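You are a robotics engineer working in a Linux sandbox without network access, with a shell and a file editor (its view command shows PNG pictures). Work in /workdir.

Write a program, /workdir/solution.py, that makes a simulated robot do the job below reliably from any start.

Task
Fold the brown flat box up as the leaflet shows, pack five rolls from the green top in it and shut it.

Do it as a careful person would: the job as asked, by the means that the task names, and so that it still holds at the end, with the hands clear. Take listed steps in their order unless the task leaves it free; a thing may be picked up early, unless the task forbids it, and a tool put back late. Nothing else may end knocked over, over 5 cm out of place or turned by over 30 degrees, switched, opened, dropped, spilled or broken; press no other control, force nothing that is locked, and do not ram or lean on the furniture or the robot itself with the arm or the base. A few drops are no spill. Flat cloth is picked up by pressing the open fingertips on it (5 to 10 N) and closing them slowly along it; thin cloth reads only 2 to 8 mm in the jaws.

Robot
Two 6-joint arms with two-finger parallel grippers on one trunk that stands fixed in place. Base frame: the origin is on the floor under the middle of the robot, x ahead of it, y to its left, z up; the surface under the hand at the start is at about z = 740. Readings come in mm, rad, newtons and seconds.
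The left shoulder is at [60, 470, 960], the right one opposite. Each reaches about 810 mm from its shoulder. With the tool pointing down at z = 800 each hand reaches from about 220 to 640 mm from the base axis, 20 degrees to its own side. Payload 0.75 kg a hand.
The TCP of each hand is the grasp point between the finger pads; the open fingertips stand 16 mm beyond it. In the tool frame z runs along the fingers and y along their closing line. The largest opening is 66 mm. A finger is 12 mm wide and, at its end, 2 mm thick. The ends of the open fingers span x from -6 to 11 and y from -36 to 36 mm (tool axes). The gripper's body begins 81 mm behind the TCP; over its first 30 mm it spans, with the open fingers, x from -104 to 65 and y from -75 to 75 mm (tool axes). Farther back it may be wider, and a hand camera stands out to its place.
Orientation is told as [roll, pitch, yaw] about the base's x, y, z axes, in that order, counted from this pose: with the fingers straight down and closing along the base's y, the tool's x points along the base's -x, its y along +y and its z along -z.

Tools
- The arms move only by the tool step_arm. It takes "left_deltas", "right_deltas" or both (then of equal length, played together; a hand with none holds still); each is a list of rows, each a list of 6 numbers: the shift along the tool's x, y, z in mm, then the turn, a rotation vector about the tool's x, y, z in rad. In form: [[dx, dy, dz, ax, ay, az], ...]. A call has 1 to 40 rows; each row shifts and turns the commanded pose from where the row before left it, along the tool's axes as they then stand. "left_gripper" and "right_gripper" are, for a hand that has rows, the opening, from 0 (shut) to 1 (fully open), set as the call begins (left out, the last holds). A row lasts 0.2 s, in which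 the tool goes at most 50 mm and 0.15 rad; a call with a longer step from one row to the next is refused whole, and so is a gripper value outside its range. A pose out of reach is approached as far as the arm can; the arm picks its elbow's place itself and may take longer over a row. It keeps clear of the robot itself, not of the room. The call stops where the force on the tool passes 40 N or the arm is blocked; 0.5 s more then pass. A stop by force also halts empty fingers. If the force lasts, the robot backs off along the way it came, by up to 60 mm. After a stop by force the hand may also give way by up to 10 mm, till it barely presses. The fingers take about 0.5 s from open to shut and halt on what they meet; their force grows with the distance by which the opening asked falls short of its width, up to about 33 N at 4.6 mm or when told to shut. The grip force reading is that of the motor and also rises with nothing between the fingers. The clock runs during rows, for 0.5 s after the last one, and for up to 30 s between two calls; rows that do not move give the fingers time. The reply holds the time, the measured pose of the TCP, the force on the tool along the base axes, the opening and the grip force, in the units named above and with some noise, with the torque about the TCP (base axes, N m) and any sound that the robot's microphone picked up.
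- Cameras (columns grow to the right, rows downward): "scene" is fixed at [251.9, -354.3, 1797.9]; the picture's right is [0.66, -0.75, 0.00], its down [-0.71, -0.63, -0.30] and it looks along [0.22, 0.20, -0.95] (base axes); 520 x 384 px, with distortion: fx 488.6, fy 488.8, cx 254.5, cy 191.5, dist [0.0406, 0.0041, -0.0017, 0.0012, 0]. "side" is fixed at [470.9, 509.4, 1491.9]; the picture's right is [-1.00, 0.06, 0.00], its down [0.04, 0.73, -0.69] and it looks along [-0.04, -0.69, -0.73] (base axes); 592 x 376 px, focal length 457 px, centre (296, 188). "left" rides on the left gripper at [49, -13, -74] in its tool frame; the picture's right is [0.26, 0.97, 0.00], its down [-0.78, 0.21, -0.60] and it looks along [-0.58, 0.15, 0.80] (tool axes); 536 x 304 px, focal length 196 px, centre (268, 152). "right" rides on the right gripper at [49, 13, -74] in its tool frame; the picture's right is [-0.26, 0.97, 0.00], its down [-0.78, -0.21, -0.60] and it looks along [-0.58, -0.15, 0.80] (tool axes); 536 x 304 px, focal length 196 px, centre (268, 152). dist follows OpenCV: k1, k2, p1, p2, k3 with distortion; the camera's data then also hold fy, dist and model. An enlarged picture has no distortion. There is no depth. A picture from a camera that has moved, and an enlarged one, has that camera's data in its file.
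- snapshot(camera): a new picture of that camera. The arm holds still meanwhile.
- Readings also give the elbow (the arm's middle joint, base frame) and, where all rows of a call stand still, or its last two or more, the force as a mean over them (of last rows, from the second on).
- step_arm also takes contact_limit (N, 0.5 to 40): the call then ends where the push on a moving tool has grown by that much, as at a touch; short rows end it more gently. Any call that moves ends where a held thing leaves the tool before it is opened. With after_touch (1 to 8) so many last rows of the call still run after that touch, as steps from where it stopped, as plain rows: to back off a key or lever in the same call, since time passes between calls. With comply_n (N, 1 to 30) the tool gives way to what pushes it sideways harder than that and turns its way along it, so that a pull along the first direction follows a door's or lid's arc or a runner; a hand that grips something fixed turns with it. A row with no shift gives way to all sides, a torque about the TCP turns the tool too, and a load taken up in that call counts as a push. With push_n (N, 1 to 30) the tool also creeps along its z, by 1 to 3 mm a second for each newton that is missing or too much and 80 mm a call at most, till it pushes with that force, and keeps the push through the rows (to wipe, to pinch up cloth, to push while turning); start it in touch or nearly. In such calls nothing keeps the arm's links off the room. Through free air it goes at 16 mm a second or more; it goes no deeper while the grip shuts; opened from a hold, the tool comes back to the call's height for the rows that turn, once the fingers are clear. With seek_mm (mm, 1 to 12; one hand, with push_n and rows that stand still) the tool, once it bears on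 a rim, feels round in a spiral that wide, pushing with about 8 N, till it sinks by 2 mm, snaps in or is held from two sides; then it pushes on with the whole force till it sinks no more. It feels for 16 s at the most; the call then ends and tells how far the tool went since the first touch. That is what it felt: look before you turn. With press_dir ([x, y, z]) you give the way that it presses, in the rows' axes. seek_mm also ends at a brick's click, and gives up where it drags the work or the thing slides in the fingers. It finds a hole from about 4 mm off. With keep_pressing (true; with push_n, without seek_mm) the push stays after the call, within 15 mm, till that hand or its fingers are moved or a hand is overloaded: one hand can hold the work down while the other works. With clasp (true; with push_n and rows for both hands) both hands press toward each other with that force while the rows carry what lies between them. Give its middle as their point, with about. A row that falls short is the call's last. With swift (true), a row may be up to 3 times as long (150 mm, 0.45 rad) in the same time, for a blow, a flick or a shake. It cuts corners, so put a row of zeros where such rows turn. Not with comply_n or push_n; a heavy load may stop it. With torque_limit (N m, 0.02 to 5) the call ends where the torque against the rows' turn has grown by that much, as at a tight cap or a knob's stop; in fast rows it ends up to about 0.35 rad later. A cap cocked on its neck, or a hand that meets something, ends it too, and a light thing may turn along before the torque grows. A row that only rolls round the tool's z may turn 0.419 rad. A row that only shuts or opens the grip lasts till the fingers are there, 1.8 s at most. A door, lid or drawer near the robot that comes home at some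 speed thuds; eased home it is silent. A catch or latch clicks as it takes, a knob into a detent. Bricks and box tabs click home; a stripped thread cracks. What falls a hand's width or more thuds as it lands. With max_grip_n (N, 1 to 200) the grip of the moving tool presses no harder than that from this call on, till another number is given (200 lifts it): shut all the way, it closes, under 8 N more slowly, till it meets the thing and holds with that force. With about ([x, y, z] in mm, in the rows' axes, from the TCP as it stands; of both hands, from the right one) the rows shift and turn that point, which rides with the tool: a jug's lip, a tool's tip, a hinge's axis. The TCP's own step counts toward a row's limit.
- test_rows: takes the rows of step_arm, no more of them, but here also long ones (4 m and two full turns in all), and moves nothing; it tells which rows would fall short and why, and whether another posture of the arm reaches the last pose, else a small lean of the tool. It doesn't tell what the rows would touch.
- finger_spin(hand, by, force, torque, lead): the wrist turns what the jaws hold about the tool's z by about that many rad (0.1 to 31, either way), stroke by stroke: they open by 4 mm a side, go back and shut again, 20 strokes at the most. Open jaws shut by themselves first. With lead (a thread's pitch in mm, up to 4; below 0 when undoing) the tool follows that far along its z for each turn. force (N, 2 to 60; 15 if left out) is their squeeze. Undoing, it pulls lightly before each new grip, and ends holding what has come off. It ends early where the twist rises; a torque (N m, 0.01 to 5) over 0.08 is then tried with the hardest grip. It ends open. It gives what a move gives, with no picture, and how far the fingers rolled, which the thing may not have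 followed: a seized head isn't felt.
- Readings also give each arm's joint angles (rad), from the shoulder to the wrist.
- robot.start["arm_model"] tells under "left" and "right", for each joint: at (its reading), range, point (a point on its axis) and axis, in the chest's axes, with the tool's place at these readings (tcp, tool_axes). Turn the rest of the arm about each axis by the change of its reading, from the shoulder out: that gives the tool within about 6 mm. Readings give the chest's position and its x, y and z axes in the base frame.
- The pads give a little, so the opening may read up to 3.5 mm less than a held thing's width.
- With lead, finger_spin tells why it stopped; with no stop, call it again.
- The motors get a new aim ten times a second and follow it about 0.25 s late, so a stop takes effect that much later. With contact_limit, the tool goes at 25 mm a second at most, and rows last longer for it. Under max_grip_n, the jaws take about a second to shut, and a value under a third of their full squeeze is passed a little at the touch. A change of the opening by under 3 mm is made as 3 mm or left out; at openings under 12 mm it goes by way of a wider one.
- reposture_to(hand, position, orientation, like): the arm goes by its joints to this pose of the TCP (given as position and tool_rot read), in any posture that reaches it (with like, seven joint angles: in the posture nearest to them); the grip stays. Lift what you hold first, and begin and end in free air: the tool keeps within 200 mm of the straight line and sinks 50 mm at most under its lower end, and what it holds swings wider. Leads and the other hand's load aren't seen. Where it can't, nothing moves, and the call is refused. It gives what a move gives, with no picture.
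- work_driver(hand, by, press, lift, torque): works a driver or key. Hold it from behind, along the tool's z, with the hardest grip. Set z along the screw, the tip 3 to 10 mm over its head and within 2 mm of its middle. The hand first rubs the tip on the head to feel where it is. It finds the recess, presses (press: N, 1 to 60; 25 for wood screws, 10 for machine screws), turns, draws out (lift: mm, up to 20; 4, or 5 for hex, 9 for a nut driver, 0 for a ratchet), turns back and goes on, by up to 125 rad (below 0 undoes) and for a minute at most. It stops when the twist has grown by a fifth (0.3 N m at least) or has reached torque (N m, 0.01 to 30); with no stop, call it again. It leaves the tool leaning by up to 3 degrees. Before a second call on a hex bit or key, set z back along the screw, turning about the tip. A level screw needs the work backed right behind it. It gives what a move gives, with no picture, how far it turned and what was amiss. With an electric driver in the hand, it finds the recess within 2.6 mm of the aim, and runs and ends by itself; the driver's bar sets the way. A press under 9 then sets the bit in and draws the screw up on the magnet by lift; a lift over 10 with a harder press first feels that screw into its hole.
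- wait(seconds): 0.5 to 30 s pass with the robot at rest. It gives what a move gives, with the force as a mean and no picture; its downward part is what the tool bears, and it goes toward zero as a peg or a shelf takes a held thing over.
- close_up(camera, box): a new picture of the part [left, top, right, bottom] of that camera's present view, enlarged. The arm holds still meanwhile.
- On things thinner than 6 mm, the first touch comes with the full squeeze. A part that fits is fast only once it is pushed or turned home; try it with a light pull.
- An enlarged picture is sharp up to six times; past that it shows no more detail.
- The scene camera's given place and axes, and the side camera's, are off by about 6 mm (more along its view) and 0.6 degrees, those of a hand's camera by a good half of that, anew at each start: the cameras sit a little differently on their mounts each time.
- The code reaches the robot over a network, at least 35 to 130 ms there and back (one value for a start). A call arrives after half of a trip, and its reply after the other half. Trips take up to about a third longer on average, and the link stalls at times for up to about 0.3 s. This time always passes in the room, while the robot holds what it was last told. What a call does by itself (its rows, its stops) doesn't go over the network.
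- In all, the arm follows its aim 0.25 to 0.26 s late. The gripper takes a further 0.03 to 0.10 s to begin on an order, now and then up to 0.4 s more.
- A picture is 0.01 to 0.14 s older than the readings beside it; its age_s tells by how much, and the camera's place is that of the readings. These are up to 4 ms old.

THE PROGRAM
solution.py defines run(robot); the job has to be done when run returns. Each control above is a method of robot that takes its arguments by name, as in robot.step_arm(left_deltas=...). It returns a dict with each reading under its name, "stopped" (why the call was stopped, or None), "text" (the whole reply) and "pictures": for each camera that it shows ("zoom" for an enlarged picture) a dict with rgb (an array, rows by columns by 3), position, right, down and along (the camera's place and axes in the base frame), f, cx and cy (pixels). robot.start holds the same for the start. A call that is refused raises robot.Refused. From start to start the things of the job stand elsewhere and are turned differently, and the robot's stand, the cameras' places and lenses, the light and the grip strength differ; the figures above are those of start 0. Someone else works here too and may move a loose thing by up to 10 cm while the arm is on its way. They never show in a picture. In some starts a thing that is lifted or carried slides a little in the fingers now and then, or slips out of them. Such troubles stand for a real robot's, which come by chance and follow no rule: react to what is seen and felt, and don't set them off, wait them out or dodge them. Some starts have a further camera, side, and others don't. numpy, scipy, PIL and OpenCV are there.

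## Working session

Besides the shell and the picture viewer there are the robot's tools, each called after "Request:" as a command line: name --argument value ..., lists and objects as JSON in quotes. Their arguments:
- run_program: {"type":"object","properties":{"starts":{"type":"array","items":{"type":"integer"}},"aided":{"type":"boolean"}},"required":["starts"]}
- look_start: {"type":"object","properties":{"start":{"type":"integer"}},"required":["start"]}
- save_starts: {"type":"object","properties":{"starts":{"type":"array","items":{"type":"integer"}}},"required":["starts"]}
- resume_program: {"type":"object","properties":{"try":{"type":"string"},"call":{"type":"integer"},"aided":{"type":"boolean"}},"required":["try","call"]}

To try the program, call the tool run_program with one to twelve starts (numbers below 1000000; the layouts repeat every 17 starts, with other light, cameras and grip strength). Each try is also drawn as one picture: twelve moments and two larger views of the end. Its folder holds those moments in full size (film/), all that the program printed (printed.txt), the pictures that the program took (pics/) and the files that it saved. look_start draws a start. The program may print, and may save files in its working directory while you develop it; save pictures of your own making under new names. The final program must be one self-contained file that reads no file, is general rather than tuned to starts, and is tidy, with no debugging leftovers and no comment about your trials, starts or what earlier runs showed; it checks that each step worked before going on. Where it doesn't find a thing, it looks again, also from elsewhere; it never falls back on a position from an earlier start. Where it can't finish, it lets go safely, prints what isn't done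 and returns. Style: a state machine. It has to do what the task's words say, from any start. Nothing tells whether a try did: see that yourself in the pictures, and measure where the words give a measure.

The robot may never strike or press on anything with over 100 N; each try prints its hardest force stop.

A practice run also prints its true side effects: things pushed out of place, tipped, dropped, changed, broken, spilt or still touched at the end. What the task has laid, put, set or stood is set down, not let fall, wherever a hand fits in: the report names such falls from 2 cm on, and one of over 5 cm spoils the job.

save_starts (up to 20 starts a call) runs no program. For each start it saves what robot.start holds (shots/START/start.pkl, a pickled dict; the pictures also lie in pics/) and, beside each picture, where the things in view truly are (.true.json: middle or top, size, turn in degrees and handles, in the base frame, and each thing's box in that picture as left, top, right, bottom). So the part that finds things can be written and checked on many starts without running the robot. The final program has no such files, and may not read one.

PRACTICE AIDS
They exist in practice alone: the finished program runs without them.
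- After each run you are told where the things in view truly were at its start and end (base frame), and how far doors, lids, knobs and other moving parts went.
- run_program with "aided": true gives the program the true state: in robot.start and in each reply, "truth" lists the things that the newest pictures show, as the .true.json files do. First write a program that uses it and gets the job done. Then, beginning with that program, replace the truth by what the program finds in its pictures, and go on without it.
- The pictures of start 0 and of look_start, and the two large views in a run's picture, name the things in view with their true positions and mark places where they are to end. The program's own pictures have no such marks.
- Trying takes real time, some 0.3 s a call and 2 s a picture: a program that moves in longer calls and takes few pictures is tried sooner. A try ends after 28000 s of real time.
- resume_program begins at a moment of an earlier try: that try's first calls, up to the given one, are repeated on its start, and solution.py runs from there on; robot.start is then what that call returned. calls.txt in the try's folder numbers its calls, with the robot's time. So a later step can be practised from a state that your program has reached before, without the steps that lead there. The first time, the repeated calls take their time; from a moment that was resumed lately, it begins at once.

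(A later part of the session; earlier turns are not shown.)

View /workdir/tmp/m.png

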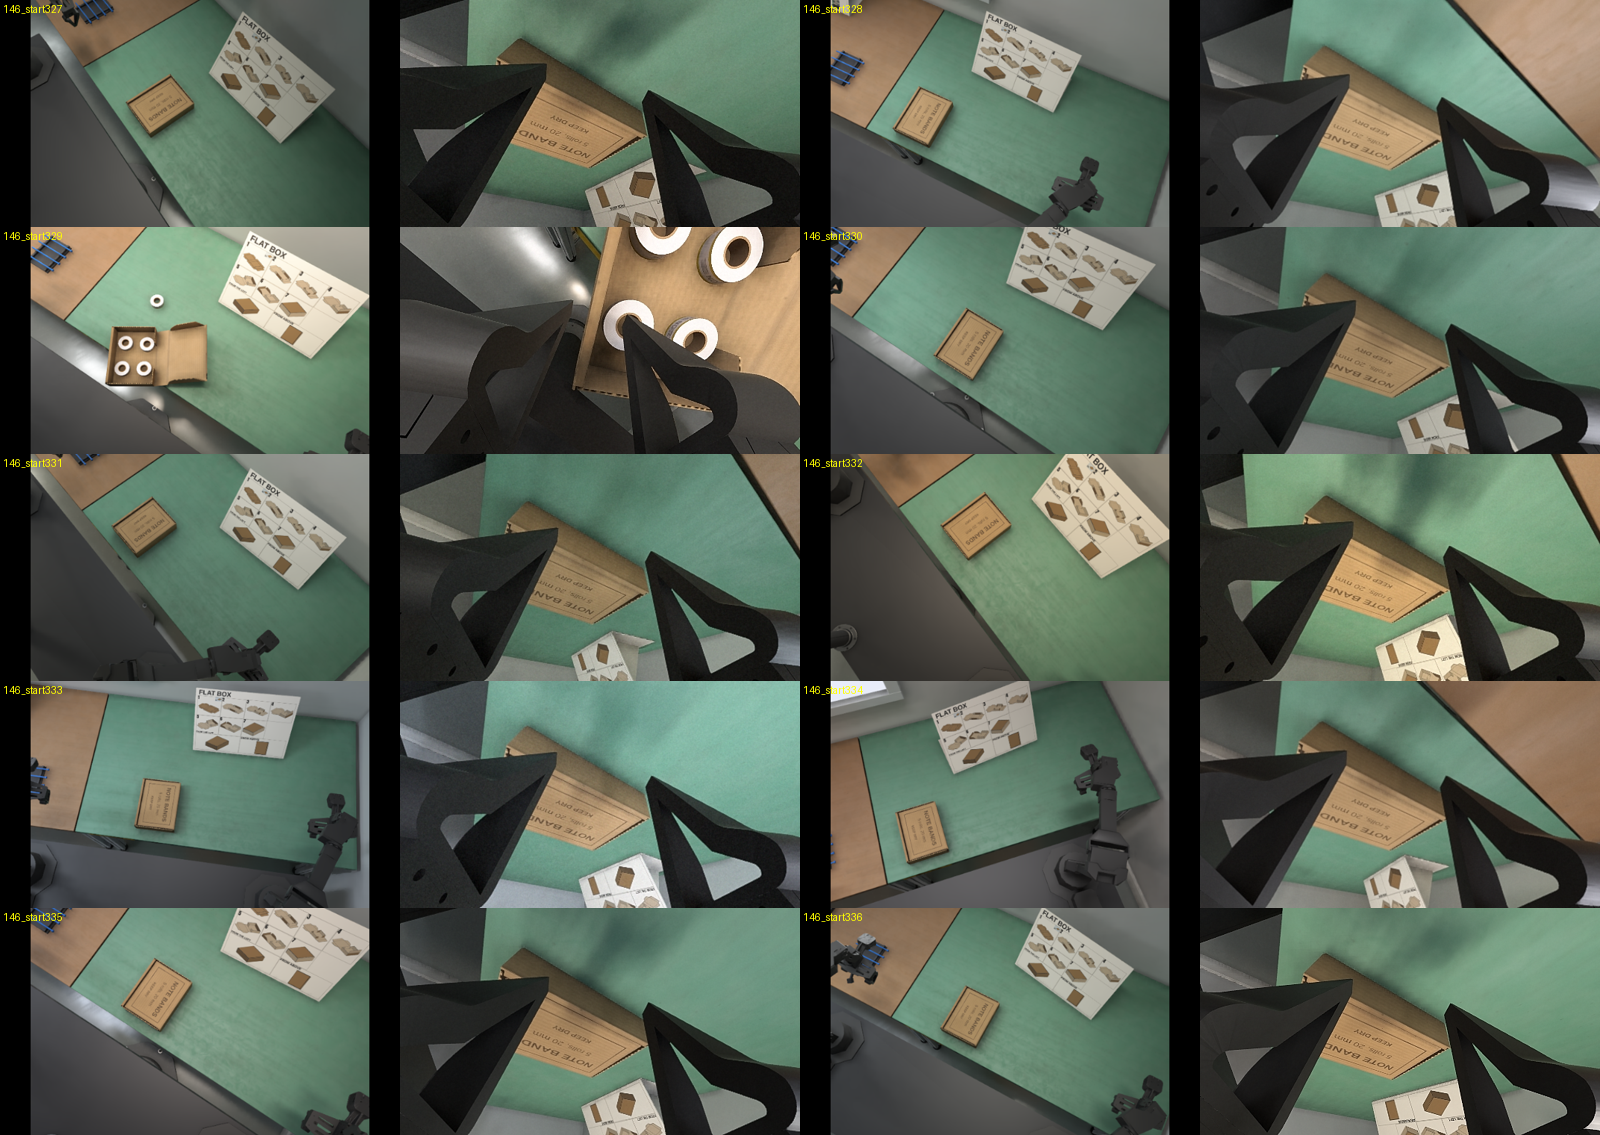

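```bash
cd /workdir && cat src/6_job.py | sed -n 1,460p
```

```text
# ------------------------------------------------------------------------------------------------------------- job

PARKED = {"left": frame(DOWN, (300, 430, 1000)), "right": frame(DOWN, (300, -600, 1000))}
SIDES_PLACE = on_table(420, -255)
FOLDING_PLACE = on_table(395, -85)
ROLL_AREA = (210, -240), (750, 390)
ROLL_SEATS = ((48, -43), (-48, -43), (48, 37), (-48, 37), (0, -3))
EARS = {end: [f"{side} {end} ear" for side in ("near", "far")] for end in ("back", "front")}
EAR_SWEEP = 168
LOCKING_HOLD, ABOVE_SLOTS = -57, 22
OVER_ROLLS, OVER_WALLS = 27, 62
LID_FLAPS = {"near wing": (93, 165), "far wing": (93, 165), "tuck": (55, 125)}
LOCKED = {**front_folds(90, 180), "near side": 89, "far side": 89, "near front ear": 90, "far front ear": 90}
OPEN_FRONTS = [front_folds(front, lip) for front in range(0, 67, 6) for lip in range(0, 73, 8)]
OPEN_FRONTS += [{"front": front, "rim": rim, "inner": inner}
                for front in range(30, 67, 6) for rim in (20, 36, 50) for inner in (44, 56, 68)]
FRONT_OPTIONS = OPEN_FRONTS + [front_folds(90, 180)]
LOCK_OPTIONS = [{**LOCKED, **option, "near side": 76, "far side": 76} for option in OPEN_FRONTS] + [LOCKED]
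LIP_OPTIONS = [{"rim": rim, "inner": inner} for rim in range(30, 81, 10) for inner in range(10, 81, 10)]
LID_GUESSES = [{"back": back, "lid": lid} for back, lid in ((0, 0), (24, 0), (45, 15), (52, 47), (88, 90))]
LID_OPTIONS = [{"back": back, "lid": lid} for back in range(0, 91, 6) for lid in range(0, 97, 6)]


def options_for(name):
    return [{name: fold} for fold in range(0, 101, 3)]


class Job:
    """The state machine. Each state does one step, checks it and gives the next state."""

    def __init__(self, robot):
        self.robot, self.world = robot, World()
        self.left, self.right = (Hand(name, robot, self.world) for name in ("left", "right"))
        self.left.other, self.right.other = self.right, self.left
        self.scene = View("scene", robot.start["pictures"]["scene"])
        self.rolls, self.green, self.packed = [], None, []
        self.pinning, self.packing_place = None, None

    # ---- looking

    def park(self, *hands):
        for hand in hands or (self.left, self.right):
            if apart(hand.goal, PARKED[hand.name])[0] > 20:
                hand.travel(PARKED[hand.name], OPEN, above=230)

    def scene_view(self, points=None):
        """A picture from the scene camera, enlarged to the part that holds the points if there are any."""
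        if points is None:
            picture = self.robot.snapshot(camera="scene")["pictures"]["scene"]
        else:
            self.scene.pose = self.world.camera(self.scene)
            at = self.scene.project(points)
            part = np.clip([*at.min(0), *at.max(0)], 0, [*self.scene.size] * 2)
            picture = self.robot.close_up(camera="scene", box=[int(v) for v in part])["pictures"]["zoom"]
        view = View("scene", picture, self.scene.cast)
        view.pose = self.world.camera(view)
        return view

    def box_view(self):
        return self.scene_view(apply(self.world.box(), level_grid((-190, -360), (191, 221), 20, 40).reshape(-1, 3)))

    def locate(self, yaws, guesses=({},)):
        """Finds the box anywhere in the scene camera's picture, with the best of some guesses at its folds."""
        self.park()
        view = self.scene_view()
        near = self.world.x[:2] if self.world.x[:2].any() else vec(450, -200)
        found = [(*find_box(view, {**self.world.folds(), **guess}, near, yaws), guess) for guess in guesses]
        place, quality, guess = max(found, key=lambda entry: entry[1])
        if quality < 0.3:
            raise Setback("the box is not in the picture")
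        for index, (value, sigma) in enumerate(zip(place, (20, 20, 0.06))):
            self.world.reset(index, value, sigma)
        self.world.expect(guess, 8)
        self.world.see(view)

    def observe(self, hand, options=(), slack=4.0, earlier=()):
        """Looks at the box with a hand's camera; it may have slid by about `slack` since the last look."""
        self.world.loosen(slack, slack / 4)
        view = hand.look()
        if not (self.world.see(view, options, 12, earlier) or self.world.see(view, options, 40, earlier)):
            raise Setback("the box does not look as expected")
        if hand.cast is None:
            hand.cast = view.cast
        return view

    def look_from(self, hand, pose, options=(), slack=4.0, above=110, earlier=()):
        pose = within_reach(hand.name, pose)
        if pose is None:
            raise Setback("the box is out of reach")
        hand.travel(pose, OPEN, above)
        return self.observe(hand, options, slack, earlier)

    def calibrate(self, hand, centre, views):
        """Looks at the box in several postures, which tells how far off the arm's joints read."""
        for offset, toward, tilt, spin in views:
            tip = apply(self.world.box(), centre) + offset
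            back = unit((SHOULDER[hand.name] - tip) * (1, 1, 0))
            while spare_reach(hand.name, pointing(tip, toward, tilt, spin)) < 20:
                tip = tip + 10 * back
            self.look_from(hand, pointing(tip, toward, tilt, spin), slack=0.3)

    def list_rolls(self):
        """Finds the rolls on the green top and maps where the top is free."""
        self.park()
        grid = level_grid(*ROLL_AREA, 5, TABLE_Z)
        views = [self.scene_view(grid[::10, ::10].reshape(-1, 3))]
        self.left.travel(pointing(vec(500, 230, TABLE_Z + 220)), OPEN)
        views.append(self.left.look())
        self.rolls, green = [], np.zeros(grid.shape[:2], bool)
        for view in views:
            if len(self.rolls) + len(self.packed) < ROLLS:
                self.rolls += [roll for roll in find_rolls(view, *ROLL_AREA) if not self.in_box(roll)
                               and all(np.linalg.norm(roll - other) > 45 for other in self.rolls)]
            card, seen = view.from_above(view.card, grid)
            green |= (card < -0.3) & seen
        for roll in self.rolls:
            green |= np.linalg.norm(grid[..., :2] - roll, axis=2) < ROLL_RADIUS + 14
        green = cv2.morphologyEx(green.astype(np.uint8), cv2.MORPH_CLOSE, np.ones((3, 3), np.uint8))
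        margin = 5 * cv2.distanceTransform(green, cv2.DIST_L2, 5)
        self.green = [grid[margin > least][:, :2] for least in (ROLL_RADIUS + 10, ROLL_RADIUS - 2)]

    def rolls_in_box(self):
        view = self.look_from(self.left, self.world.box() @ pointing(vec(-40, 85, 125), -70, 5))
        middle = self.world.x[:2]
        return [roll for roll in find_rolls(view, middle - 110, middle + 110, TABLE_Z + CARD, 1.0)
                if self.in_box(roll)]

    def box_is_at(self, place, mm, degrees):
        return np.less(apart(self.world.box(), place), (mm, degrees)).all()

    def in_box(self, point):
        return is_in(self.world.box(), point)

    # ---- holding and shifting the box

    def stand_by(self, hand):
        """Takes a hand to its own side of the box, out of the other one's way."""
        end = -1 if hand is self.right else 1
        hand.travel(self.world.box() @ pointing(vec(0, 200 * end, 110), -90 * end, 20))

    def pin(self, hand):
        """Holds the base down with a hand's open fingertips, leaning away from the other hand."""
        if self.pinning is hand:
            return
        self.unpin()
        end = -1 if hand is self.right else 1

        def pose(height):
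            return self.world.box() @ pointing(vec(0, 68 * end, height + 2.3), -90 * end, 28, 180)

        self.stand_by(hand.other)
        hand.travel(pose(90), 46, settle=1, tolerance=3)
        hand.move([pose(10)], step=25, settle=1)
        self.pinning = hand
        hand.send(hand.plan([pose(2)], 4, 0.1) + hand.plan([pose(1)], 0.3, 0.1, 22))

    def unpin(self):
        hand, self.pinning = self.pinning, None
        if hand:
            start = hand.goal
            hand.send(hand.plan([up(5) @ start], 2, 0.1) + hand.plan([up(95) @ start], 30, 0.1))

    def drag_blank(self):
        """Shifts and turns the flat blank, with the fingertips pressed on it, until its near side lies handy."""
        hand = self.right
        for _ in range(4):
            turned = on_table(*self.world.x[:2], np.clip(self.world.x[2], -0.15, 0.5))
            least_x = apply(turned, np.vstack(list(CORNERS.values())))[:, 0].min()
            by = max(266 - apply(turned, vec(-160, 0, 0))[0], min(200 - least_x, 0))
            askew = apart(turned, self.world.box())[1] > 9
            if -30 < by < 10 and not askew:
                return

            def pose(height, k=0.0):
                held = pointing(vec(0, -230 if askew else -40, height))
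                return between(self.world.box(), shift(by, 0, 0) @ turned, k) @ held

            self.look_from(hand, pose(70))
            hand.move([pose(10)], step=20)
            hand.send(hand.plan([pose(2)], 4, 0.1) + hand.plan([pose(1)], 0.5, 0.1, 10)
                      + hand.plan([pose(1, k) for k in (0.3, 0.6, 1)], 12, 0.05, 10)
                      + hand.plan([pose(5, 1)], 2, 0.1) + hand.plan([pose(70, 1)], 30, 0.1))
            self.locate(self.world.x[2] + np.radians(np.arange(-60, 61, 4)))

    def bring(self, goal, mm=14, degrees=4):
        """Slides the box by its near side wall until it stands at the goal."""
        hand = self.right
        for _ in range(3):
            if self.box_is_at(goal, mm, degrees):
                return
            self.unpin()
            self.park(self.left)
            across, fold = Across(hand, "near side"), max(self.world.fold("near side"), 84)

            def pose(width, lift=0.0):
                return up(lift) @ across.middle(36 * xz(fold) - HALF * EZ, fold - 90, width)

            hand.travel(pose(40, 45), 40)
            self.observe(hand)
            hand.move([pose(40)], step=15, settle=1)
            hand.push([pose(2)], 0)
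            start = self.world.box()
            path = [between(start, goal, k) @ inverse(start) @ pose(2, 1.5) for k in np.linspace(0, 1, 6)]
            hand.push(path + [up(-1.5) @ path[-1]], step=20, twist=0.06)
            self.world.moved_to(goal)
            hand.set_width(40, rows=1)
            hand.move([pose(40, 70)])
            self.observe(hand, slack=8)
        raise Setback("the box does not come to its place")

    def hold_front(self, along, lean, height):
        """Takes the locked front wall in the left hand's jaws."""
        hand = self.left
        across = Across(hand, "front", along, lean)
        hand.travel(across.middle(vec(-3.5, 0, 75), 0, 36), 36)
        self.observe(hand)
        hand.move([across.middle(vec(-3.5, 0, height), 0, 36)], step=15, settle=1)
        hand.set_width(0)
        if not 5 < hand.width < 14:
            raise Setback("the front wall is not in the jaws")

    def let_front_go(self):
        self.left.push([self.left.goal] * 2, 34, FULL_GRIP)
        self.left.move([up(65) @ self.left.goal])

    # ---- folding

    def measure_flap(self, across, name):
        """Gives a flap's fold, seen from high up outside its crease and from inside."""
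        views = []
        for out, height, back, slack in ((50, 190, 50, 12), (-55, 110, 60, 0.5)):
            pose = across.middle(vec(out, 0, height), 0, OPEN) @ shift(back, 0, 0)
            views.append(self.look_from(across.hand, pose, options_for(name), slack, earlier=views))
        return self.world.fold(name)

    def fold_flap(self, name, enough, last):
        """Folds a flap over with the right hand, pass by pass, until it stays up by itself."""
        hand, reached, outer = self.right, 0.0, 0.0
        for _ in range(10):
            across = Across(hand, name, FLAP_ALONG[name])
            if self.measure_flap(across, name) >= enough - (6 if reached > last - 5 else 0):
                return
            work = FlapPass(across, name, outer)
            hand.move([work.over(70), work.over()], work.width)
            self.observe(hand, slack=0.5)
            work = FlapPass(across, name, outer)
            work.land()
            reached = work.fold(last)
            outer = np.clip(outer + (-0.25 if work.slid else 0.4), -0.5, 1.2)
            self.world.expect({name: max(rest_after(reached), work.start)}, 10)
            self.world.expect({part: max(self.world.fold(part), 0) for part in carried_by([name]) - {name}}, 1.5)
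        raise Setback(f"the {name} does not stay up")

    def sweep_ear(self, hand, name):
        """Turns an ear in, far past its place. The finger pushes low, so that the side wall doesn't give instead."""
        def pose(fold):
            return ear_pose(hand, name, fold)

        astride = ear_pose(hand, name, 0, OPEN, 32)
        hand.travel(up(65) @ astride, OPEN)
        self.observe(hand, slack=1)
        hand.move([up(10) @ ear_pose(hand, name, 0, OPEN, 32)], step=20, settle=1, tolerance=2)
        hand.push([ear_pose(hand, name, 0, gap=6)], 20, step=4, settle=1)
        for folds in np.split(np.linspace(0, EAR_SWEEP, 18), 6):
            hand.push([pose(fold) for fold in folds], step=6)
        hand.push([pose(EAR_SWEEP + 6)], step=8)
        hand.push([pose(fold) for fold in np.linspace(EAR_SWEEP, 75, 6)] + [up(75) @ pose(75)], step=15)
        self.world.expect({name: 85, PANELS[name][0]: 72}, 6)

    def turn_ears_in(self, hand, end):
        self.bring(FOLDING_PLACE, 20, 6)
        self.pin(hand.other)
        for name in EARS[end]:
            for _ in range(3):
                if self.world.fold(name) > 72:
                    break
                self.sweep_ear(hand, name)
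                self.look_from(hand, self.world.box() @ ear_view(name), options_for(name))
            else:
                raise Setback(f"the {name} does not stay in")

    def look_at_front(self):
        """Gives the folds of the front wall and of its lip, the rim with the inner wall."""
        across = Across(self.left, "front")
        self.look_from(self.left, across.outer(vec(75, 0, 120), -5) @ shift(45, 0, 0), FRONT_OPTIONS)
        return max(self.world.fold("front"), 0), max(self.world.fold("rim") + self.world.fold("inner"), 0)

    def lift_front(self, front, lip):
        """Goes under the raised lip and carries the front wall upright."""
        hand = self.left
        across = Across(hand, "front")

        def outer(point):
            return across.outer(point, -35)

        depth = min((lip_point(front, lip, 57.5)[2] - 2) / sin(50), 32)
        path = [lip_point(wall, edge, 57.5) - depth * xz(max(wall + edge, 50))
                for wall, edge in ((front, lip), (front, 35), (front + 5, 50))]
        hand.travel(outer(path[0] + vec(45, 0, 25)), OPEN)
        hand.move([outer(path[0] + vec(20, 0, 1)), outer(path[0] + vec(4, 0, 0))], step=10, settle=1)
        rise = ((10, 45, 20), (20, 42, 14), (35, 38, 14), (50, 36, 14), (65, 36, 14), (80, 36, 14), (94, 36, 14))
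        path += [lip_point(*stage) for stage in rise if stage[0] > front + 5]
        hand.push([outer(point) for point in path], step=5)
        back = lip_point(70, 30, 14), lip_point(50, 25, 14), lip_point(45, 22, 14, 25), lip_point(45, 22, 70, 45)
        hand.push([outer(point) for point in back], step=10)
        self.world.expect(front_folds(40, 24), 10)
        self.world.expect({name: self.world.fold(name) - 5 for name in ("near side", "far side")}, 6)

    def hold_side(self, name, press=0):
        """Takes a side wall in the right hand's jaws and holds it a little past upright."""
        hand, box = self.right, self.world.box()
        hand.travel(side_pose(box, name, 30, 90, 9, 45), 48, above=90)
        hand.move([side_pose(box, name, 30, 90, 9)], step=15, settle=1)
        hand.push([side_pose(box, name, 30, 90, 4)] + [side_pose(box, name, 30, 94)] * 2, 0)
        if press:
            hand.push([side_pose(box, name, 29.5, 94)], step=0.2, press=press)

    def let_side_go(self, name):
        hand, box = self.right, self.world.box()
        hand.push([side_pose(box, name, 30, 92)])
        hand.set_width(30, rows=1)
        hand.move([side_pose(box, name, 30, 90, 0, 50)])

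    def roll_lip_over(self):
        """Pushes the front wall up against the ears, turns its lip inward and sets the sides upright."""
        hand = self.left
        across, lip = Across(hand, "front", -35, -10), self.world.fold("rim") + self.world.fold("inner")

        def pose(point, roll, width):
            return across.inner(point + 3 * xz(roll), roll, width)

        def fold_to(stages, width):
            hand.push([pose(lip_point(wall, edge, 33), roll, width) for wall, edge, roll in stages], width,
                      step=4, settle=1, tolerance=2)

        hand.travel(pose(vec(140, 0, 45), -42, 4), 4, above=150)
        self.unpin()
        self.hold_side("near side", press=7)
        if lip < 60:
            hand.move([pose(vec(122, 0, 22), -42, 4)], step=15, settle=1)
            hand.push([pose(vec(90, 0, 24), -42, 4), pose(lip_point(30, lip, 33), -42, 4)], step=6)
            fold_to(((45, lip, -44), (65, max(lip, 25), -42), (85, max(lip, 30), -36)), 4)
            fold_to(((92, max(lip, 40), -32), (92, 60, -30)), 50)
            fold_to(((92, 82, -28),), 50)
        else:
            hand.move([across.outer(vec(140, 0, 40), -42), across.outer(vec(70, 0, 24), -42)], OPEN, step=15, settle=1)
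            hand.push([across.outer(vec(1, 0, 28), -42)], step=4, settle=1)
            hand.push([across.outer(vec(1, 0, 36), -28, 46)], 46, step=4)
        self.let_side_go("near side")
        self.hold_side("far side")
        self.let_side_go("far side")
        self.world.expect({**LOCKED, **front_folds(90, 82)}, 3)
        self.observe(self.right, LIP_OPTIONS)

    def push_lip_down(self):
        """Leads the inner wall down to the front wall; where its edge jams, the jaws are rolled to lift it."""
        hand = self.left
        across, press = Across(hand, "front", LOCKING_HOLD), 3.0

        def lead(fold, roll, r):
            point = lip_point(90, fold, r) + 3 * xz(roll) * np.clip((150 - fold) / 40, 0, 1)
            top = vec(HALF, 0, WALL) - point
            width = max(top[0] / cos(roll), top @ xz(roll - PAD_SLOPE))
            pose = across.inner(point, roll, width, np.interp(roll, (-20, 0), (-10, -22)))
            hand.push([pose], width if fold < 180 else 0, FULL_GRIP, step=4, twist=0.06, press=press,
                      at=-across.side * width / 2 * (fold < 150))
            return np.clip(press + 0.35 * (hand.pose[2, 3] - pose[2, 3]), -2, 9)

        def squeeze():
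            width = max(hand.width + 6, 16)
            hand.push([across.inner(vec(-3.5 - width / 2, 0, ABOVE_SLOTS), 0, width, -22)], width, twist=0.06,
                      settle=1, tolerance=4)
            hand.set_width(0, rows=3)

        for stage in ((92, -25, 36), (112, -20, 37), (130, -14, 38), (145, -8, 39), (160, -3, 40), (180, 0, 40)):
            press = lead(*stage)
        squeeze()
        for _ in range(2):
            if hand.width > 13:
                for stage in ((154, 6, 50), (160, 14, 52), (180, 14, 52)):
                    press = lead(*stage)
                squeeze()
        if hand.width > 13:
            raise Setback("the inner wall does not come to the front wall")

    def press_tabs_home(self):
        """Presses on the ridge of the two front walls while the left hand works them, until the tabs click."""
        hand = self.right

        def pose(y, z):
            return self.world.box() @ pointing(vec(88, y + 0.6, z + 0.5), 90, 26, 202)

        def on_ridge():
            return hand.pose[2, 3] > pose(80, 51)[2, 3]

        self.world.expect(LOCKED, 0.5)
        self.world.expect({"rim": 70, "inner": 110}, 4)
        for y in (79, 82, 76):
            self.look_from(hand, pose(66, 100), slack=8)
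            hand.move([pose(y, 63)], 0, step=6, settle=3, tolerance=1.5)
            hand.send(hand.plan([pose(y, 57)], 1.5, 0.1) + hand.plan([pose(y, 56)], 0.3, 0.1, 6))
            for z, press in ((55, 15), (54.7, 19), (54.4, 22)):
                if on_ridge() and self.clicks < 2:
                    with contextlib.suppress(Setback):
                        hand.push([pose(y, z)], step=0.15, press=press)
                if on_ridge() and self.clicks < 2:
                    self.work_walls()
            hand.drop_plans()
            hand.move([hand.pose @ shift(0, 0, -back) for back in (2, 4, 60)], step=15)
            if self.clicks >= 2:
                break
        hand.move([pose(20, 115)])

    def work_walls(self):
        """Rolls the jaws that hold the two front walls, which drags the inner one down, and takes a new grip."""
        hand, held = self.left, self.left.goal
        for roll in (6, 12):
            hand.push([about(held[:3, 3], turn_deg(self.world.box()[:3, 0], roll)) @ held], twist=0.03, press=4)
            if self.clicks >= 2:
                return
        hand.push([hand.goal] * 2, 20)
        hand.push([held], twist=0.08)
        hand.set_width(0, rows=3)

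    def press_rim_level(self):
        """The tabs click before they are fully in their slots; a steady press on the rim sends them home."""
        hand = self.right

        def pose(z):
            return self.world.box() @ pointing(vec(0, 76.5, z), 90, 8, 180)

        self.park(self.left)
        self.look_from(hand, pose(110))
        hand.move([pose(70)], 30, step=12, settle=2)
        with contextlib.suppress(Setback):
            hand.send(hand.plan([pose(57)], 3, 0.1) + hand.plan([pose(55.5)], 0.3, 0.1, 10))
            for _ in range(4):
                hand.push([pose(55.5)] * 10, press=np.clip(hand.press + 0.5 * (31 - hand.force), 4, 22))
        hand.send(hand.plan([pose(60)], 2, 0.1) + hand.plan([pose(110)], 25, 0.1))
        self.observe(hand)

    @property
    def clicks(self):
        return self.left.clicks + self.right.clicks

    # ---- lid

    def swing_lid_up(self, across, low):
        """Goes under the open lid and carries it over the upright back wall."""
        hand = self.right
        hand.move([paddle(across, low, 0, width=20)], step=16)
        rise = [stage for stage in ((25, 4), (33, 7), (42, 9), (52, 11), (62, 12), (72, 12), (82, 12), (90, 13))
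                if stage[0] > low + 5]
        hand.push([paddle(across, *stage, width=np.interp(stage[0], (25, 55), (20, OPEN))) for stage in rise], OPEN,
                  step=14)
        for stages in (((22, 122), (29, 100), (35, 76)), ((40, 58), (46, 53))):
            hand.push([paddle(across, 90, lid, at) for lid, at in stages], step=8, settle=1)

    def push_back_wall_up(self, across, back, lid):
        """Sets the back wall upright under a lid that is folded already, and slides one finger up onto the lid."""
```

```bash
cd /workdir && sed -n 460,888p src/6_job.py
```

```text
        """Sets the back wall upright under a lid that is folded already, and slides one finger up onto the lid."""
        hand = self.right
        path = [across.inner(44 * xz(fold) + 4.5 * EX, -45, 20) for fold in np.linspace(back - 30, 91, 6)]
        hand.move([shift(*across.frame[:3, 0] * 50) @ path[0], path[0]], step=25, settle=1)
        hand.push(path, step=5, settle=1)
        hand.push([across.inner(vec(3, 0, WALL + 2), -45, 20)], step=3)
        for at, width in ((8, 20), (22, 35), (36, 50), (50, OPEN)):
            hand.push([paddle(across, 90, lid + 4, at, width)], width, step=5)

    def lower_lid(self, across, rise):
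        """Presses the lid down, as hard as its wings need, until it is open by this angle; gives the angle reached."""
        hand, goal, press = self.right, paddle(across, 90, 90 - rise, 48), self.right.press
        fingertip = TIP - across.side * OPEN / 2 * EY
        for _ in range(4):
            hand.push([goal], step=3, press=press, at=-across.side * OPEN / 2)
            miss = (apply(hand.pose, fingertip) - apply(goal, fingertip)) @ across.frame[:3, :3] @ xz(90 - rise)
            if miss < 1.5 or press >= 18:
                break
            press = min(press + 0.6 * miss, 18)
        return rise + math.degrees(miss / 48)

    def tuck_in(self, front, behind, rise):
        """Holds the tuck flap bent in while the lid comes down, until its end is behind the front wall."""
        hand, tuck = self.left, self.world.fold("tuck")
        hand.move([poke(front, 115, 50), poke(front, 115, 105), poke(front, *tuck_face(rise, tuck, 32, 10))],
                  step=15, settle=1)
        for folds in ((tuck, 80, 100), (118,)):
            hand.push([poke(front, *tuck_face(rise, fold, 32)) for fold in folds], step=6, settle=1)
        for aim, fold, r in ((20, 118, 30), (16, 114, 27), (12, 108, 22)):
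            rise = max(self.lower_lid(behind, aim), 12)
            hand.push([poke(front, *tuck_face(rise, fold, r))], step=4)
        hand.move([poke(front, 100, 68), poke(front, 130, 100)], step=15)

    # ---- rolls

    def plan_carry(self, hand, roll, spots, others):
        """The least tilted poses to take a roll and to put it on the first of the spots within reach, or None."""
        for tilt in range(0, 53, 4):
            take = roll_hold(hand.name, roll, tilt, others, self.world.box())
            for spot in () if take is None else spots:
                put = roll_hold(hand.name, spot, tilt, others, self.world.box())
                if put is not None:
                    return take, put, spot
        return None

    def carry(self, hand, roll, spots, others):
        """Takes a roll, carries it no higher than it must and sets it down on one of the spots; gives that spot."""
        aimed = None
        for _ in range(5):
            plan = self.plan_carry(hand, roll, spots, others)
            if plan is None:
                raise Setback("a roll cannot be carried to its place")
            take, put, spot = plan
            if aimed is not None and np.linalg.norm(roll - aimed) < 20:
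                break
            hand.travel(up(42) @ take @ shift(12, 0, -18), OPEN, above=100)
            seen = find_rolls(hand.look(), roll - 110, roll + 110, floor_at(self.world.box(), roll), 1.0)
            others = [nearest(seen, other, 25) for other in others]
            seen = [found for found in seen if all(np.linalg.norm(found - other) > 25 for other in others)]
            if not seen:
                raise Setback("a roll is not where it was")
            aimed, roll = roll, nearest(seen, roll)
        else:
            raise Setback("a roll does not stay where it is")
        hand.move([up(50) @ take, up(22) @ take], settle=2, tolerance=2.5)
        hand.push([take], step=15)
        if hand.pose[2, 3] > take[2, 3] + 9:
            raise Setback("something is in the fingers' way")
        hand.settle(1, 2.5)
        hand.set_width(0)
        if not 48 < hand.width < 57:
            raise Setback("the roll is not in the jaws")
        high = up(hand.pose[2, 3] - take[2, 3])
        hand.taken_at, put = high @ take, high @ put
        if self.in_box(spot) and not self.in_box(roll):
            self.lift_over_wall(hand, put, spot)
        else:
            hand.travel(up(OVER_ROLLS) @ put, above=OVER_ROLLS + 23, settle=1, tolerance=2)
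        self.set_down(hand, put)
        return spot

    def lift_over_wall(self, hand, put, spot):
        """Brings a roll low up to the box, sees that the box is still there and lifts the roll over the front wall."""
        box = self.world.box()
        local = apply(inverse(box), vec(*spot, 0))

        def pose(y, z):
            return frame(pos=box[:3, :3] @ vec(-0.4 * local[0], y - local[1], z)) @ put

        hand.travel(pose(145, OVER_ROLLS), above=OVER_ROLLS + 23)
        view = self.box_view()
        if outline_clash(view, self.world.box_in(view), panel_frames(self.world.folds())) > 0.5:
            raise Setback("the box has been moved")
        over = [pose(140, OVER_WALLS - 8), pose(130, OVER_WALLS), pose(12, OVER_WALLS), pose(12, OVER_ROLLS)]
        hand.move(over + [up(OVER_ROLLS) @ put], step=40, settle=1, tolerance=2)

    @staticmethod
    def set_down(hand, pose):
        hand.move([up(1) @ pose], step=15, settle=1)
        if hand.pose[2, 3] > pose[2, 3] + 11:
            raise Setback("something is in the roll's way")
        hand.taken_at, held = None, hand.width > 46
        hand.set_width(60, rows=1)
        hand.move([up(70) @ pose])
        if not held:
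            raise Setback("the roll has slipped from the jaws")

    def shift_roll(self, hand, index, allowed, cost):
        """Carries a roll low over the top to the best of the allowed spots that is free."""
        others = self.rolls[:index] + self.rolls[index + 1:]
        spots = [spot for area in self.green for spot in sorted(filter(allowed, area), key=cost)
                 if all(np.linalg.norm(spot - other) > 63 for other in others)]
        self.rolls[index] = self.carry(hand, self.rolls[index], spots, others)

    @staticmethod
    def is_aside(point, margin=0):
        return (point - margin > (270, 165)).all() and np.linalg.norm(point - SHOULDER["left"][:2]) + margin < 650

    def put_aside(self, index):
        """Brings a roll on the top to the left, off the place where the box is folded and near the left hand."""
        left, right = (np.linalg.norm(self.rolls[index] - SHOULDER[name][:2]) for name in ("left", "right"))
        hand = self.right if left > max(right, 680) else self.left
        self.park(hand.other)
        if min(left, right) > 700:
            self.shift_roll(hand, index, lambda spot: np.linalg.norm(spot - SHOULDER[hand.name][:2]) < 665,
                            lambda spot: np.linalg.norm(spot - self.rolls[index]))
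        if hand is self.right:
            self.shift_roll(hand, index, lambda spot: spot[0] > 330, lambda spot: np.linalg.norm(spot - (380, -10)))
            self.park(hand)
        self.shift_roll(self.left, index, lambda spot: self.is_aside(spot, 12),
                        lambda spot: 5 * abs(spot[1] - 210) + spot[0])

    # ---- states

    def survey(self):
        self.locate(np.radians(np.arange(-180, 180, 4)))
        self.calibrate(self.right, vec(0, -70, 0), (((-60, -50, 115), 80, 0, 0), ((-20, 70, 95), 110, 20, -90),
                                                    ((-100, 40, 95), -140, 18, -130)))
        self.park(self.right)
        self.calibrate(self.left, vec(0, 150, 0), (((-20, 90, 115), -80, 20, 0), ((-90, 70, 95), -60, 15, -45),
                                                   ((20, 70, 90), -70, 35, 50)))
        return "clear"

    def clear(self):
        for _ in range(3):
            self.list_rolls()
            if len(self.rolls) < ROLLS:
                raise Setback(f"only {len(self.rolls)} rolls are to be seen")
            if all(self.is_aside(roll) for roll in self.rolls):
                return "near_side"
            for index in sorted(range(len(self.rolls)), key=lambda i: -self.rolls[i][1]):
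                if not self.is_aside(self.rolls[index]):
                    self.put_aside(index)
        raise Setback("the rolls do not stay aside")

    def near_side(self):
        self.park(self.left)
        if self.world.fold("near side") < 30:
            self.drag_blank()
        self.fold_flap("near side", 78, 148)
        return "far_side"

    def far_side(self):
        self.bring(SIDES_PLACE)
        self.fold_flap("far side", 78, 148)
        return "lip"

    def lip(self):
        self.bring(SIDES_PLACE, 35, 12)
        self.fold_flap("rim", 20, 64)
        return "back_ears"

    def back_ears(self):
        self.turn_ears_in(self.right, "back")
        return "front_ears"

    def front_ears(self):
        self.turn_ears_in(self.left, "front")
        return "front_wall"

    def front_wall(self):
        self.bring(FOLDING_PLACE, 30, 10)
        if not self.pinning:
            self.stand_by(self.right)
        for _ in range(4):
            front, lip = self.look_at_front()
            if lip > 150:
                self.unpin()
                self.right.travel(self.world.box() @ pointing(vec(88, -60, 110), 90, 24, 180))
                self.hold_front(LOCKING_HOLD, -22, ABOVE_SLOTS)
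                return "lock"
            if front > 26:
                return "lip_over"
            self.pin(self.right)
            self.lift_front(front, max(lip, 15))
        raise Setback("the front wall does not stay up")

    def lip_over(self):
        self.roll_lip_over()
        self.push_lip_down()
        return "lock"

    def lock(self):
        if self.clicks < 2:
            self.press_tabs_home()
        self.let_front_go()
        front, lip = self.look_at_front()
        if front < 84 or lip < 150 or self.clicks < 2:
            raise Setback("the front wall has not locked")
        self.world.expect(LOCKED, 1)
        self.press_rim_level()
        return "lid_flaps"

    def lid_flaps(self):
        self.park(self.left)
        for name, (enough, last) in LID_FLAPS.items():
            if self.world.fold(name) < enough - 6:
                self.bring(on_table(418, -110), 60 if name != "near wing" or self.world.x[0] > 408 else 8, 10)
                self.fold_flap(name, enough, last)
        return "to_rolls"

    def to_rolls(self):
        if self.packing_place is None:
            self.packing_place = on_table(395, min([60] + [roll[1] - 148 for roll in self.rolls]))
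        if self.box_is_at(self.packing_place, 40, 12):
            return "back_wall"
        if self.world.x[1] < -60:
            self.bring(FOLDING_PLACE, 50, 10)
            self.stand_by(self.right)
        self.hold_front(-40, -22, 30)
        start, held = self.world.box(), self.left.goal
        self.left.push([up(1) @ between(start, self.packing_place, k) @ inverse(start) @ held for k in (0.3, 0.6, 1)],
                       step=15, settle=1)
        self.world.moved_to(self.packing_place)
        self.let_front_go()
        self.observe(self.left)
        if not self.box_is_at(self.packing_place, 30, 10):
            raise Setback("the box does not come to the rolls")
        return "back_wall"

    def back_wall(self):
        view = self.look_at_lid()
        if self.world.fold("back") < 15:
            blocking = [name for name in EARS["back"]
                        if self.world.see(view, options_for(name), 6) and self.world.fold(name) < 79]
            self.hold_front(0, 0, 14)
            for name in blocking:
                self.sweep_ear(self.right, name)
                self.world.expect(LOCKED, 1)
            self.crease_back()
            self.let_front_go()
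            self.look_at_lid()
        if self.world.fold("back") < 15:
            raise Setback("the lid does not stay off the top")
        self.park(self.right)
        return "pack"

    def crease_back(self):
        """Tips the empty box forward, goes under the lid and raises it once, so that it stays off the top."""
        left, right = self.left, self.right
        across, box, held = Across(right, "back"), self.world.box(), left.goal
        right.travel(across.inner(vec(250, 0, 40), -45, 20), 20, above=150)

        def tipped(angle):
            return box @ about(vec(0, 83, 0), turn_deg(-EX, angle)) @ inverse(box) @ held

        left.push([tipped(angle) for angle in (5, 10, 17)], twist=0.06)
        right.push([paddle(across, back, lid, width=20) for back, lid in ((14, 0), (20, 2), (25, 4))], step=16)
        left.push([tipped(angle) for angle in (12, 6, 0)], twist=0.06, press=3)
        rise = (33, 7), (42, 9), (52, 11), (62, 12), (72, 12), (80, 12)
        right.push([paddle(across, back, lid, width=20) for back, lid in rise], step=14)
        right.push([paddle(across, back, lid, width=20) for back, lid in rise[-2::-1] + ((22, 3), (12, 0))]
                   + [across.inner(vec(260, 0, 45), -45, 20)], step=20)
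        self.world.expect({"back": 24, "lid": 0}, 8)

    def look_at_lid(self):
        pose = self.world.box() @ pointing(vec(-150, -170, 200), 20, 5)
        return self.look_from(self.right, pose, LID_OPTIONS, above=200)

    def pack(self):
        for _ in range(2 * ROLLS):
            inside = self.rolls_in_box()
            seats = {seat: apply(self.world.box(), vec(*seat, 0))[:2] for seat in ROLL_SEATS}
            self.packed = [seat for seat in self.packed
                           if any(np.linalg.norm(seats[seat] - roll) < 14 for roll in inside)]
            if len(self.packed) == ROLLS:
                return "shut"
            strays = [roll for roll in inside if all(np.linalg.norm(seats[seat] - roll) >= 14 for seat in self.packed)]
            if not (strays or self.rolls):
                self.list_rolls()
            if not (strays or self.rolls):
                raise Setback("a roll is missing")
            seat = next(seat for seat in ROLL_SEATS if seat not in self.packed)
            for roll in strays or self.rolls:
                others = [other for other in inside + self.rolls if other is not roll]
                if self.plan_carry(self.left, roll, [seats[seat]], others):
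                    break
            else:
                if not strays:
                    self.put_aside(0)
                    continue
            self.rolls = [other for other in self.rolls if other is not roll]
            self.carry(self.left, roll, [seats[seat]], others)
            self.packed.append(seat)
        raise Setback("the rolls do not stay in their places")

    def shut(self):
        self.look_at_lid()
        back, lid = self.world.fold("back"), self.world.fold("lid")
        if back + lid > 174:
            return "check"
        if lid < 25 and not self.box_is_at(self.packing_place, 45, 15):
            return "to_rolls"
        front, behind = Across(self.left, "front"), Across(self.right, "back")
        self.look_from(self.left, poke(front, 125, 80, -35))
        self.left.move([poke(front, 100, 42), poke(front, 83, 42)], 0, step=12, settle=1)
        self.right.travel(behind.inner(vec(260, 0, 45), -45, 20), 20, above=200)
        if lid < 25:
            self.swing_lid_up(behind, back + 0.7 * lid - 9)
        else:
            self.push_back_wall_up(behind, back, lid)
        for rise in (36, 30, 25):
            reached = self.lower_lid(behind, rise)
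        if reached > 33:
            raise Setback("the lid's wings do not go in")
        self.tuck_in(front, behind, reached)
        for rise in (7, 3):
            self.lower_lid(behind, rise)
        off = paddle(behind, 90, 84, 48)
        self.right.send(self.right.plan([off], 1, 0.1) + self.right.plan([off @ shift(0, 0, -70)], 20, 0.1))
        self.world.expect({"back": 88, "lid": 90, "tuck": 88, "near wing": 88, "far wing": 88,
                           "near back ear": 90, "far back ear": 90}, 2)
        return "check"

    def check(self):
        hand = self.left

        def pose(height):
            return self.world.box() @ pointing(vec(0, 55, height), 0, 0, 90)

        self.park(self.right)
        for least in (-9, 3, 6):
            self.look_from(hand, self.world.box() @ pointing(vec(-30, 150, 110), -70, 10), LID_OPTIONS)
            gap = 180 - self.world.fold("back") - self.world.fold("lid")
            if gap > 14:
                break
            if gap < least:
                self.park()
                return "done"
            hand.travel(pose(100), 50)
            hand.move([pose(90)], step=10, settle=1)
            hand.push([pose(60), pose(54)], step=4, press=2 + max(least, 0), settle=2)
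            hand.send(hand.plan([pose(60)], 2, 0.1) + hand.plan([pose(110)], 25, 0.1))
        raise Setback("the lid does not stay shut")

    def let_go(self):
        """Sets down what is carried, opens both hands and lifts them clear."""
        self.pinning = None
        for hand in (self.left, self.right):
            hand.drop_plans()
            back, hand.taken_at = hand.taken_at, None
            if back is not None and hand.width > 46:
                hand.travel(up(30) @ back, above=90)
                self.set_down(hand, back)
            elif hand.pose[2, 3] < TABLE_Z + 130:
                hand.set_width(min(max(hand.width + 12, 30), OPEN), grip=FULL_GRIP)
                hand.move([hand.pose @ shift(0, 0, -75)], step=15)

    def recover(self, unsure):
        """Lets go, finds the box again and measures the folds that were being worked on."""
        self.let_go()
        guesses = LID_GUESSES if LID_OPTIONS in unsure else [{}]
        self.locate(self.world.x[2] + np.radians(np.arange(-45, 46, 3)), guesses)
        if unsure:
            view = self.box_view()
            for options in unsure:
                self.world.see(view, options, reach=24)


Step = collections.namedtuple("Step", "words retry unsure")
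STEPS = {
    "survey": Step("finding the box", "survey", []),
    "clear": Step("putting the rolls aside", "clear", []),
    "near_side": Step("folding up the near side", "near_side", [options_for("near side")]),
    "far_side": Step("folding up the far side", "far_side", [options_for("far side")]),
    "lip": Step("creasing the front wall's lip", "lip", [FRONT_OPTIONS]),
    "back_ears": Step("turning in the back ears", "back_ears", [options_for(ear) for ear in EARS["back"]]),
    "front_ears": Step("turning in the front ears", "front_ears", [options_for(ear) for ear in EARS["front"]]),
    "front_wall": Step("folding up the front wall", "front_wall", [FRONT_OPTIONS]),
    "lip_over": Step("folding the lip over", "front_wall", [LOCK_OPTIONS]),
    "lock": Step("locking the front wall", "front_wall", [LOCK_OPTIONS]),
    "lid_flaps": Step("folding the lid's flaps", "lid_flaps", [options_for(flap) for flap in LID_FLAPS]),
    "to_rolls": Step("bringing the box to the rolls", "to_rolls", []),
    "back_wall": Step("creasing the back wall", "to_rolls", [LID_OPTIONS]),
    "pack": Step("packing the rolls", "to_rolls", []),
    "shut": Step("shutting the lid", "shut", [LID_OPTIONS, options_for("tuck")]),
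    "check": Step("pressing the lid home", "shut", [LID_OPTIONS, options_for("tuck")]),
}
TRIES = 6
TROUBLES = Setback, ArithmeticError, ValueError, cv2.error


def work_through(job, state):
    """Goes from state to state until the job is done or a step has failed too often; gives the last state."""
    setbacks, failed = collections.Counter(), None
    while state != "done" and max(setbacks.values(), default=0) < TRIES:
        try:
            if failed:
                job.recover(STEPS[failed].unsure)
            failed = None
            state = getattr(job, state)()
        except (*TROUBLES, job.robot.Refused) as trouble:
            failed = failed or state
            print(f"Setback in {STEPS[failed].words}: {trouble}")
            setbacks[failed] += 1
            state = STEPS[failed].retry
    return state


def run(robot):
    job = Job(robot)
    state = work_through(job, "survey")
    if state == "done":
        print("The box is folded, packed with five rolls and shut.")
        return
    for retreat in (job.let_go, job.park):
        with contextlib.suppress(*TROUBLES, robot.Refused):
            retreat()
    print("Not done:", ", ".join(step.words for step in list(STEPS.values())[list(STEPS).index(state):]))
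```

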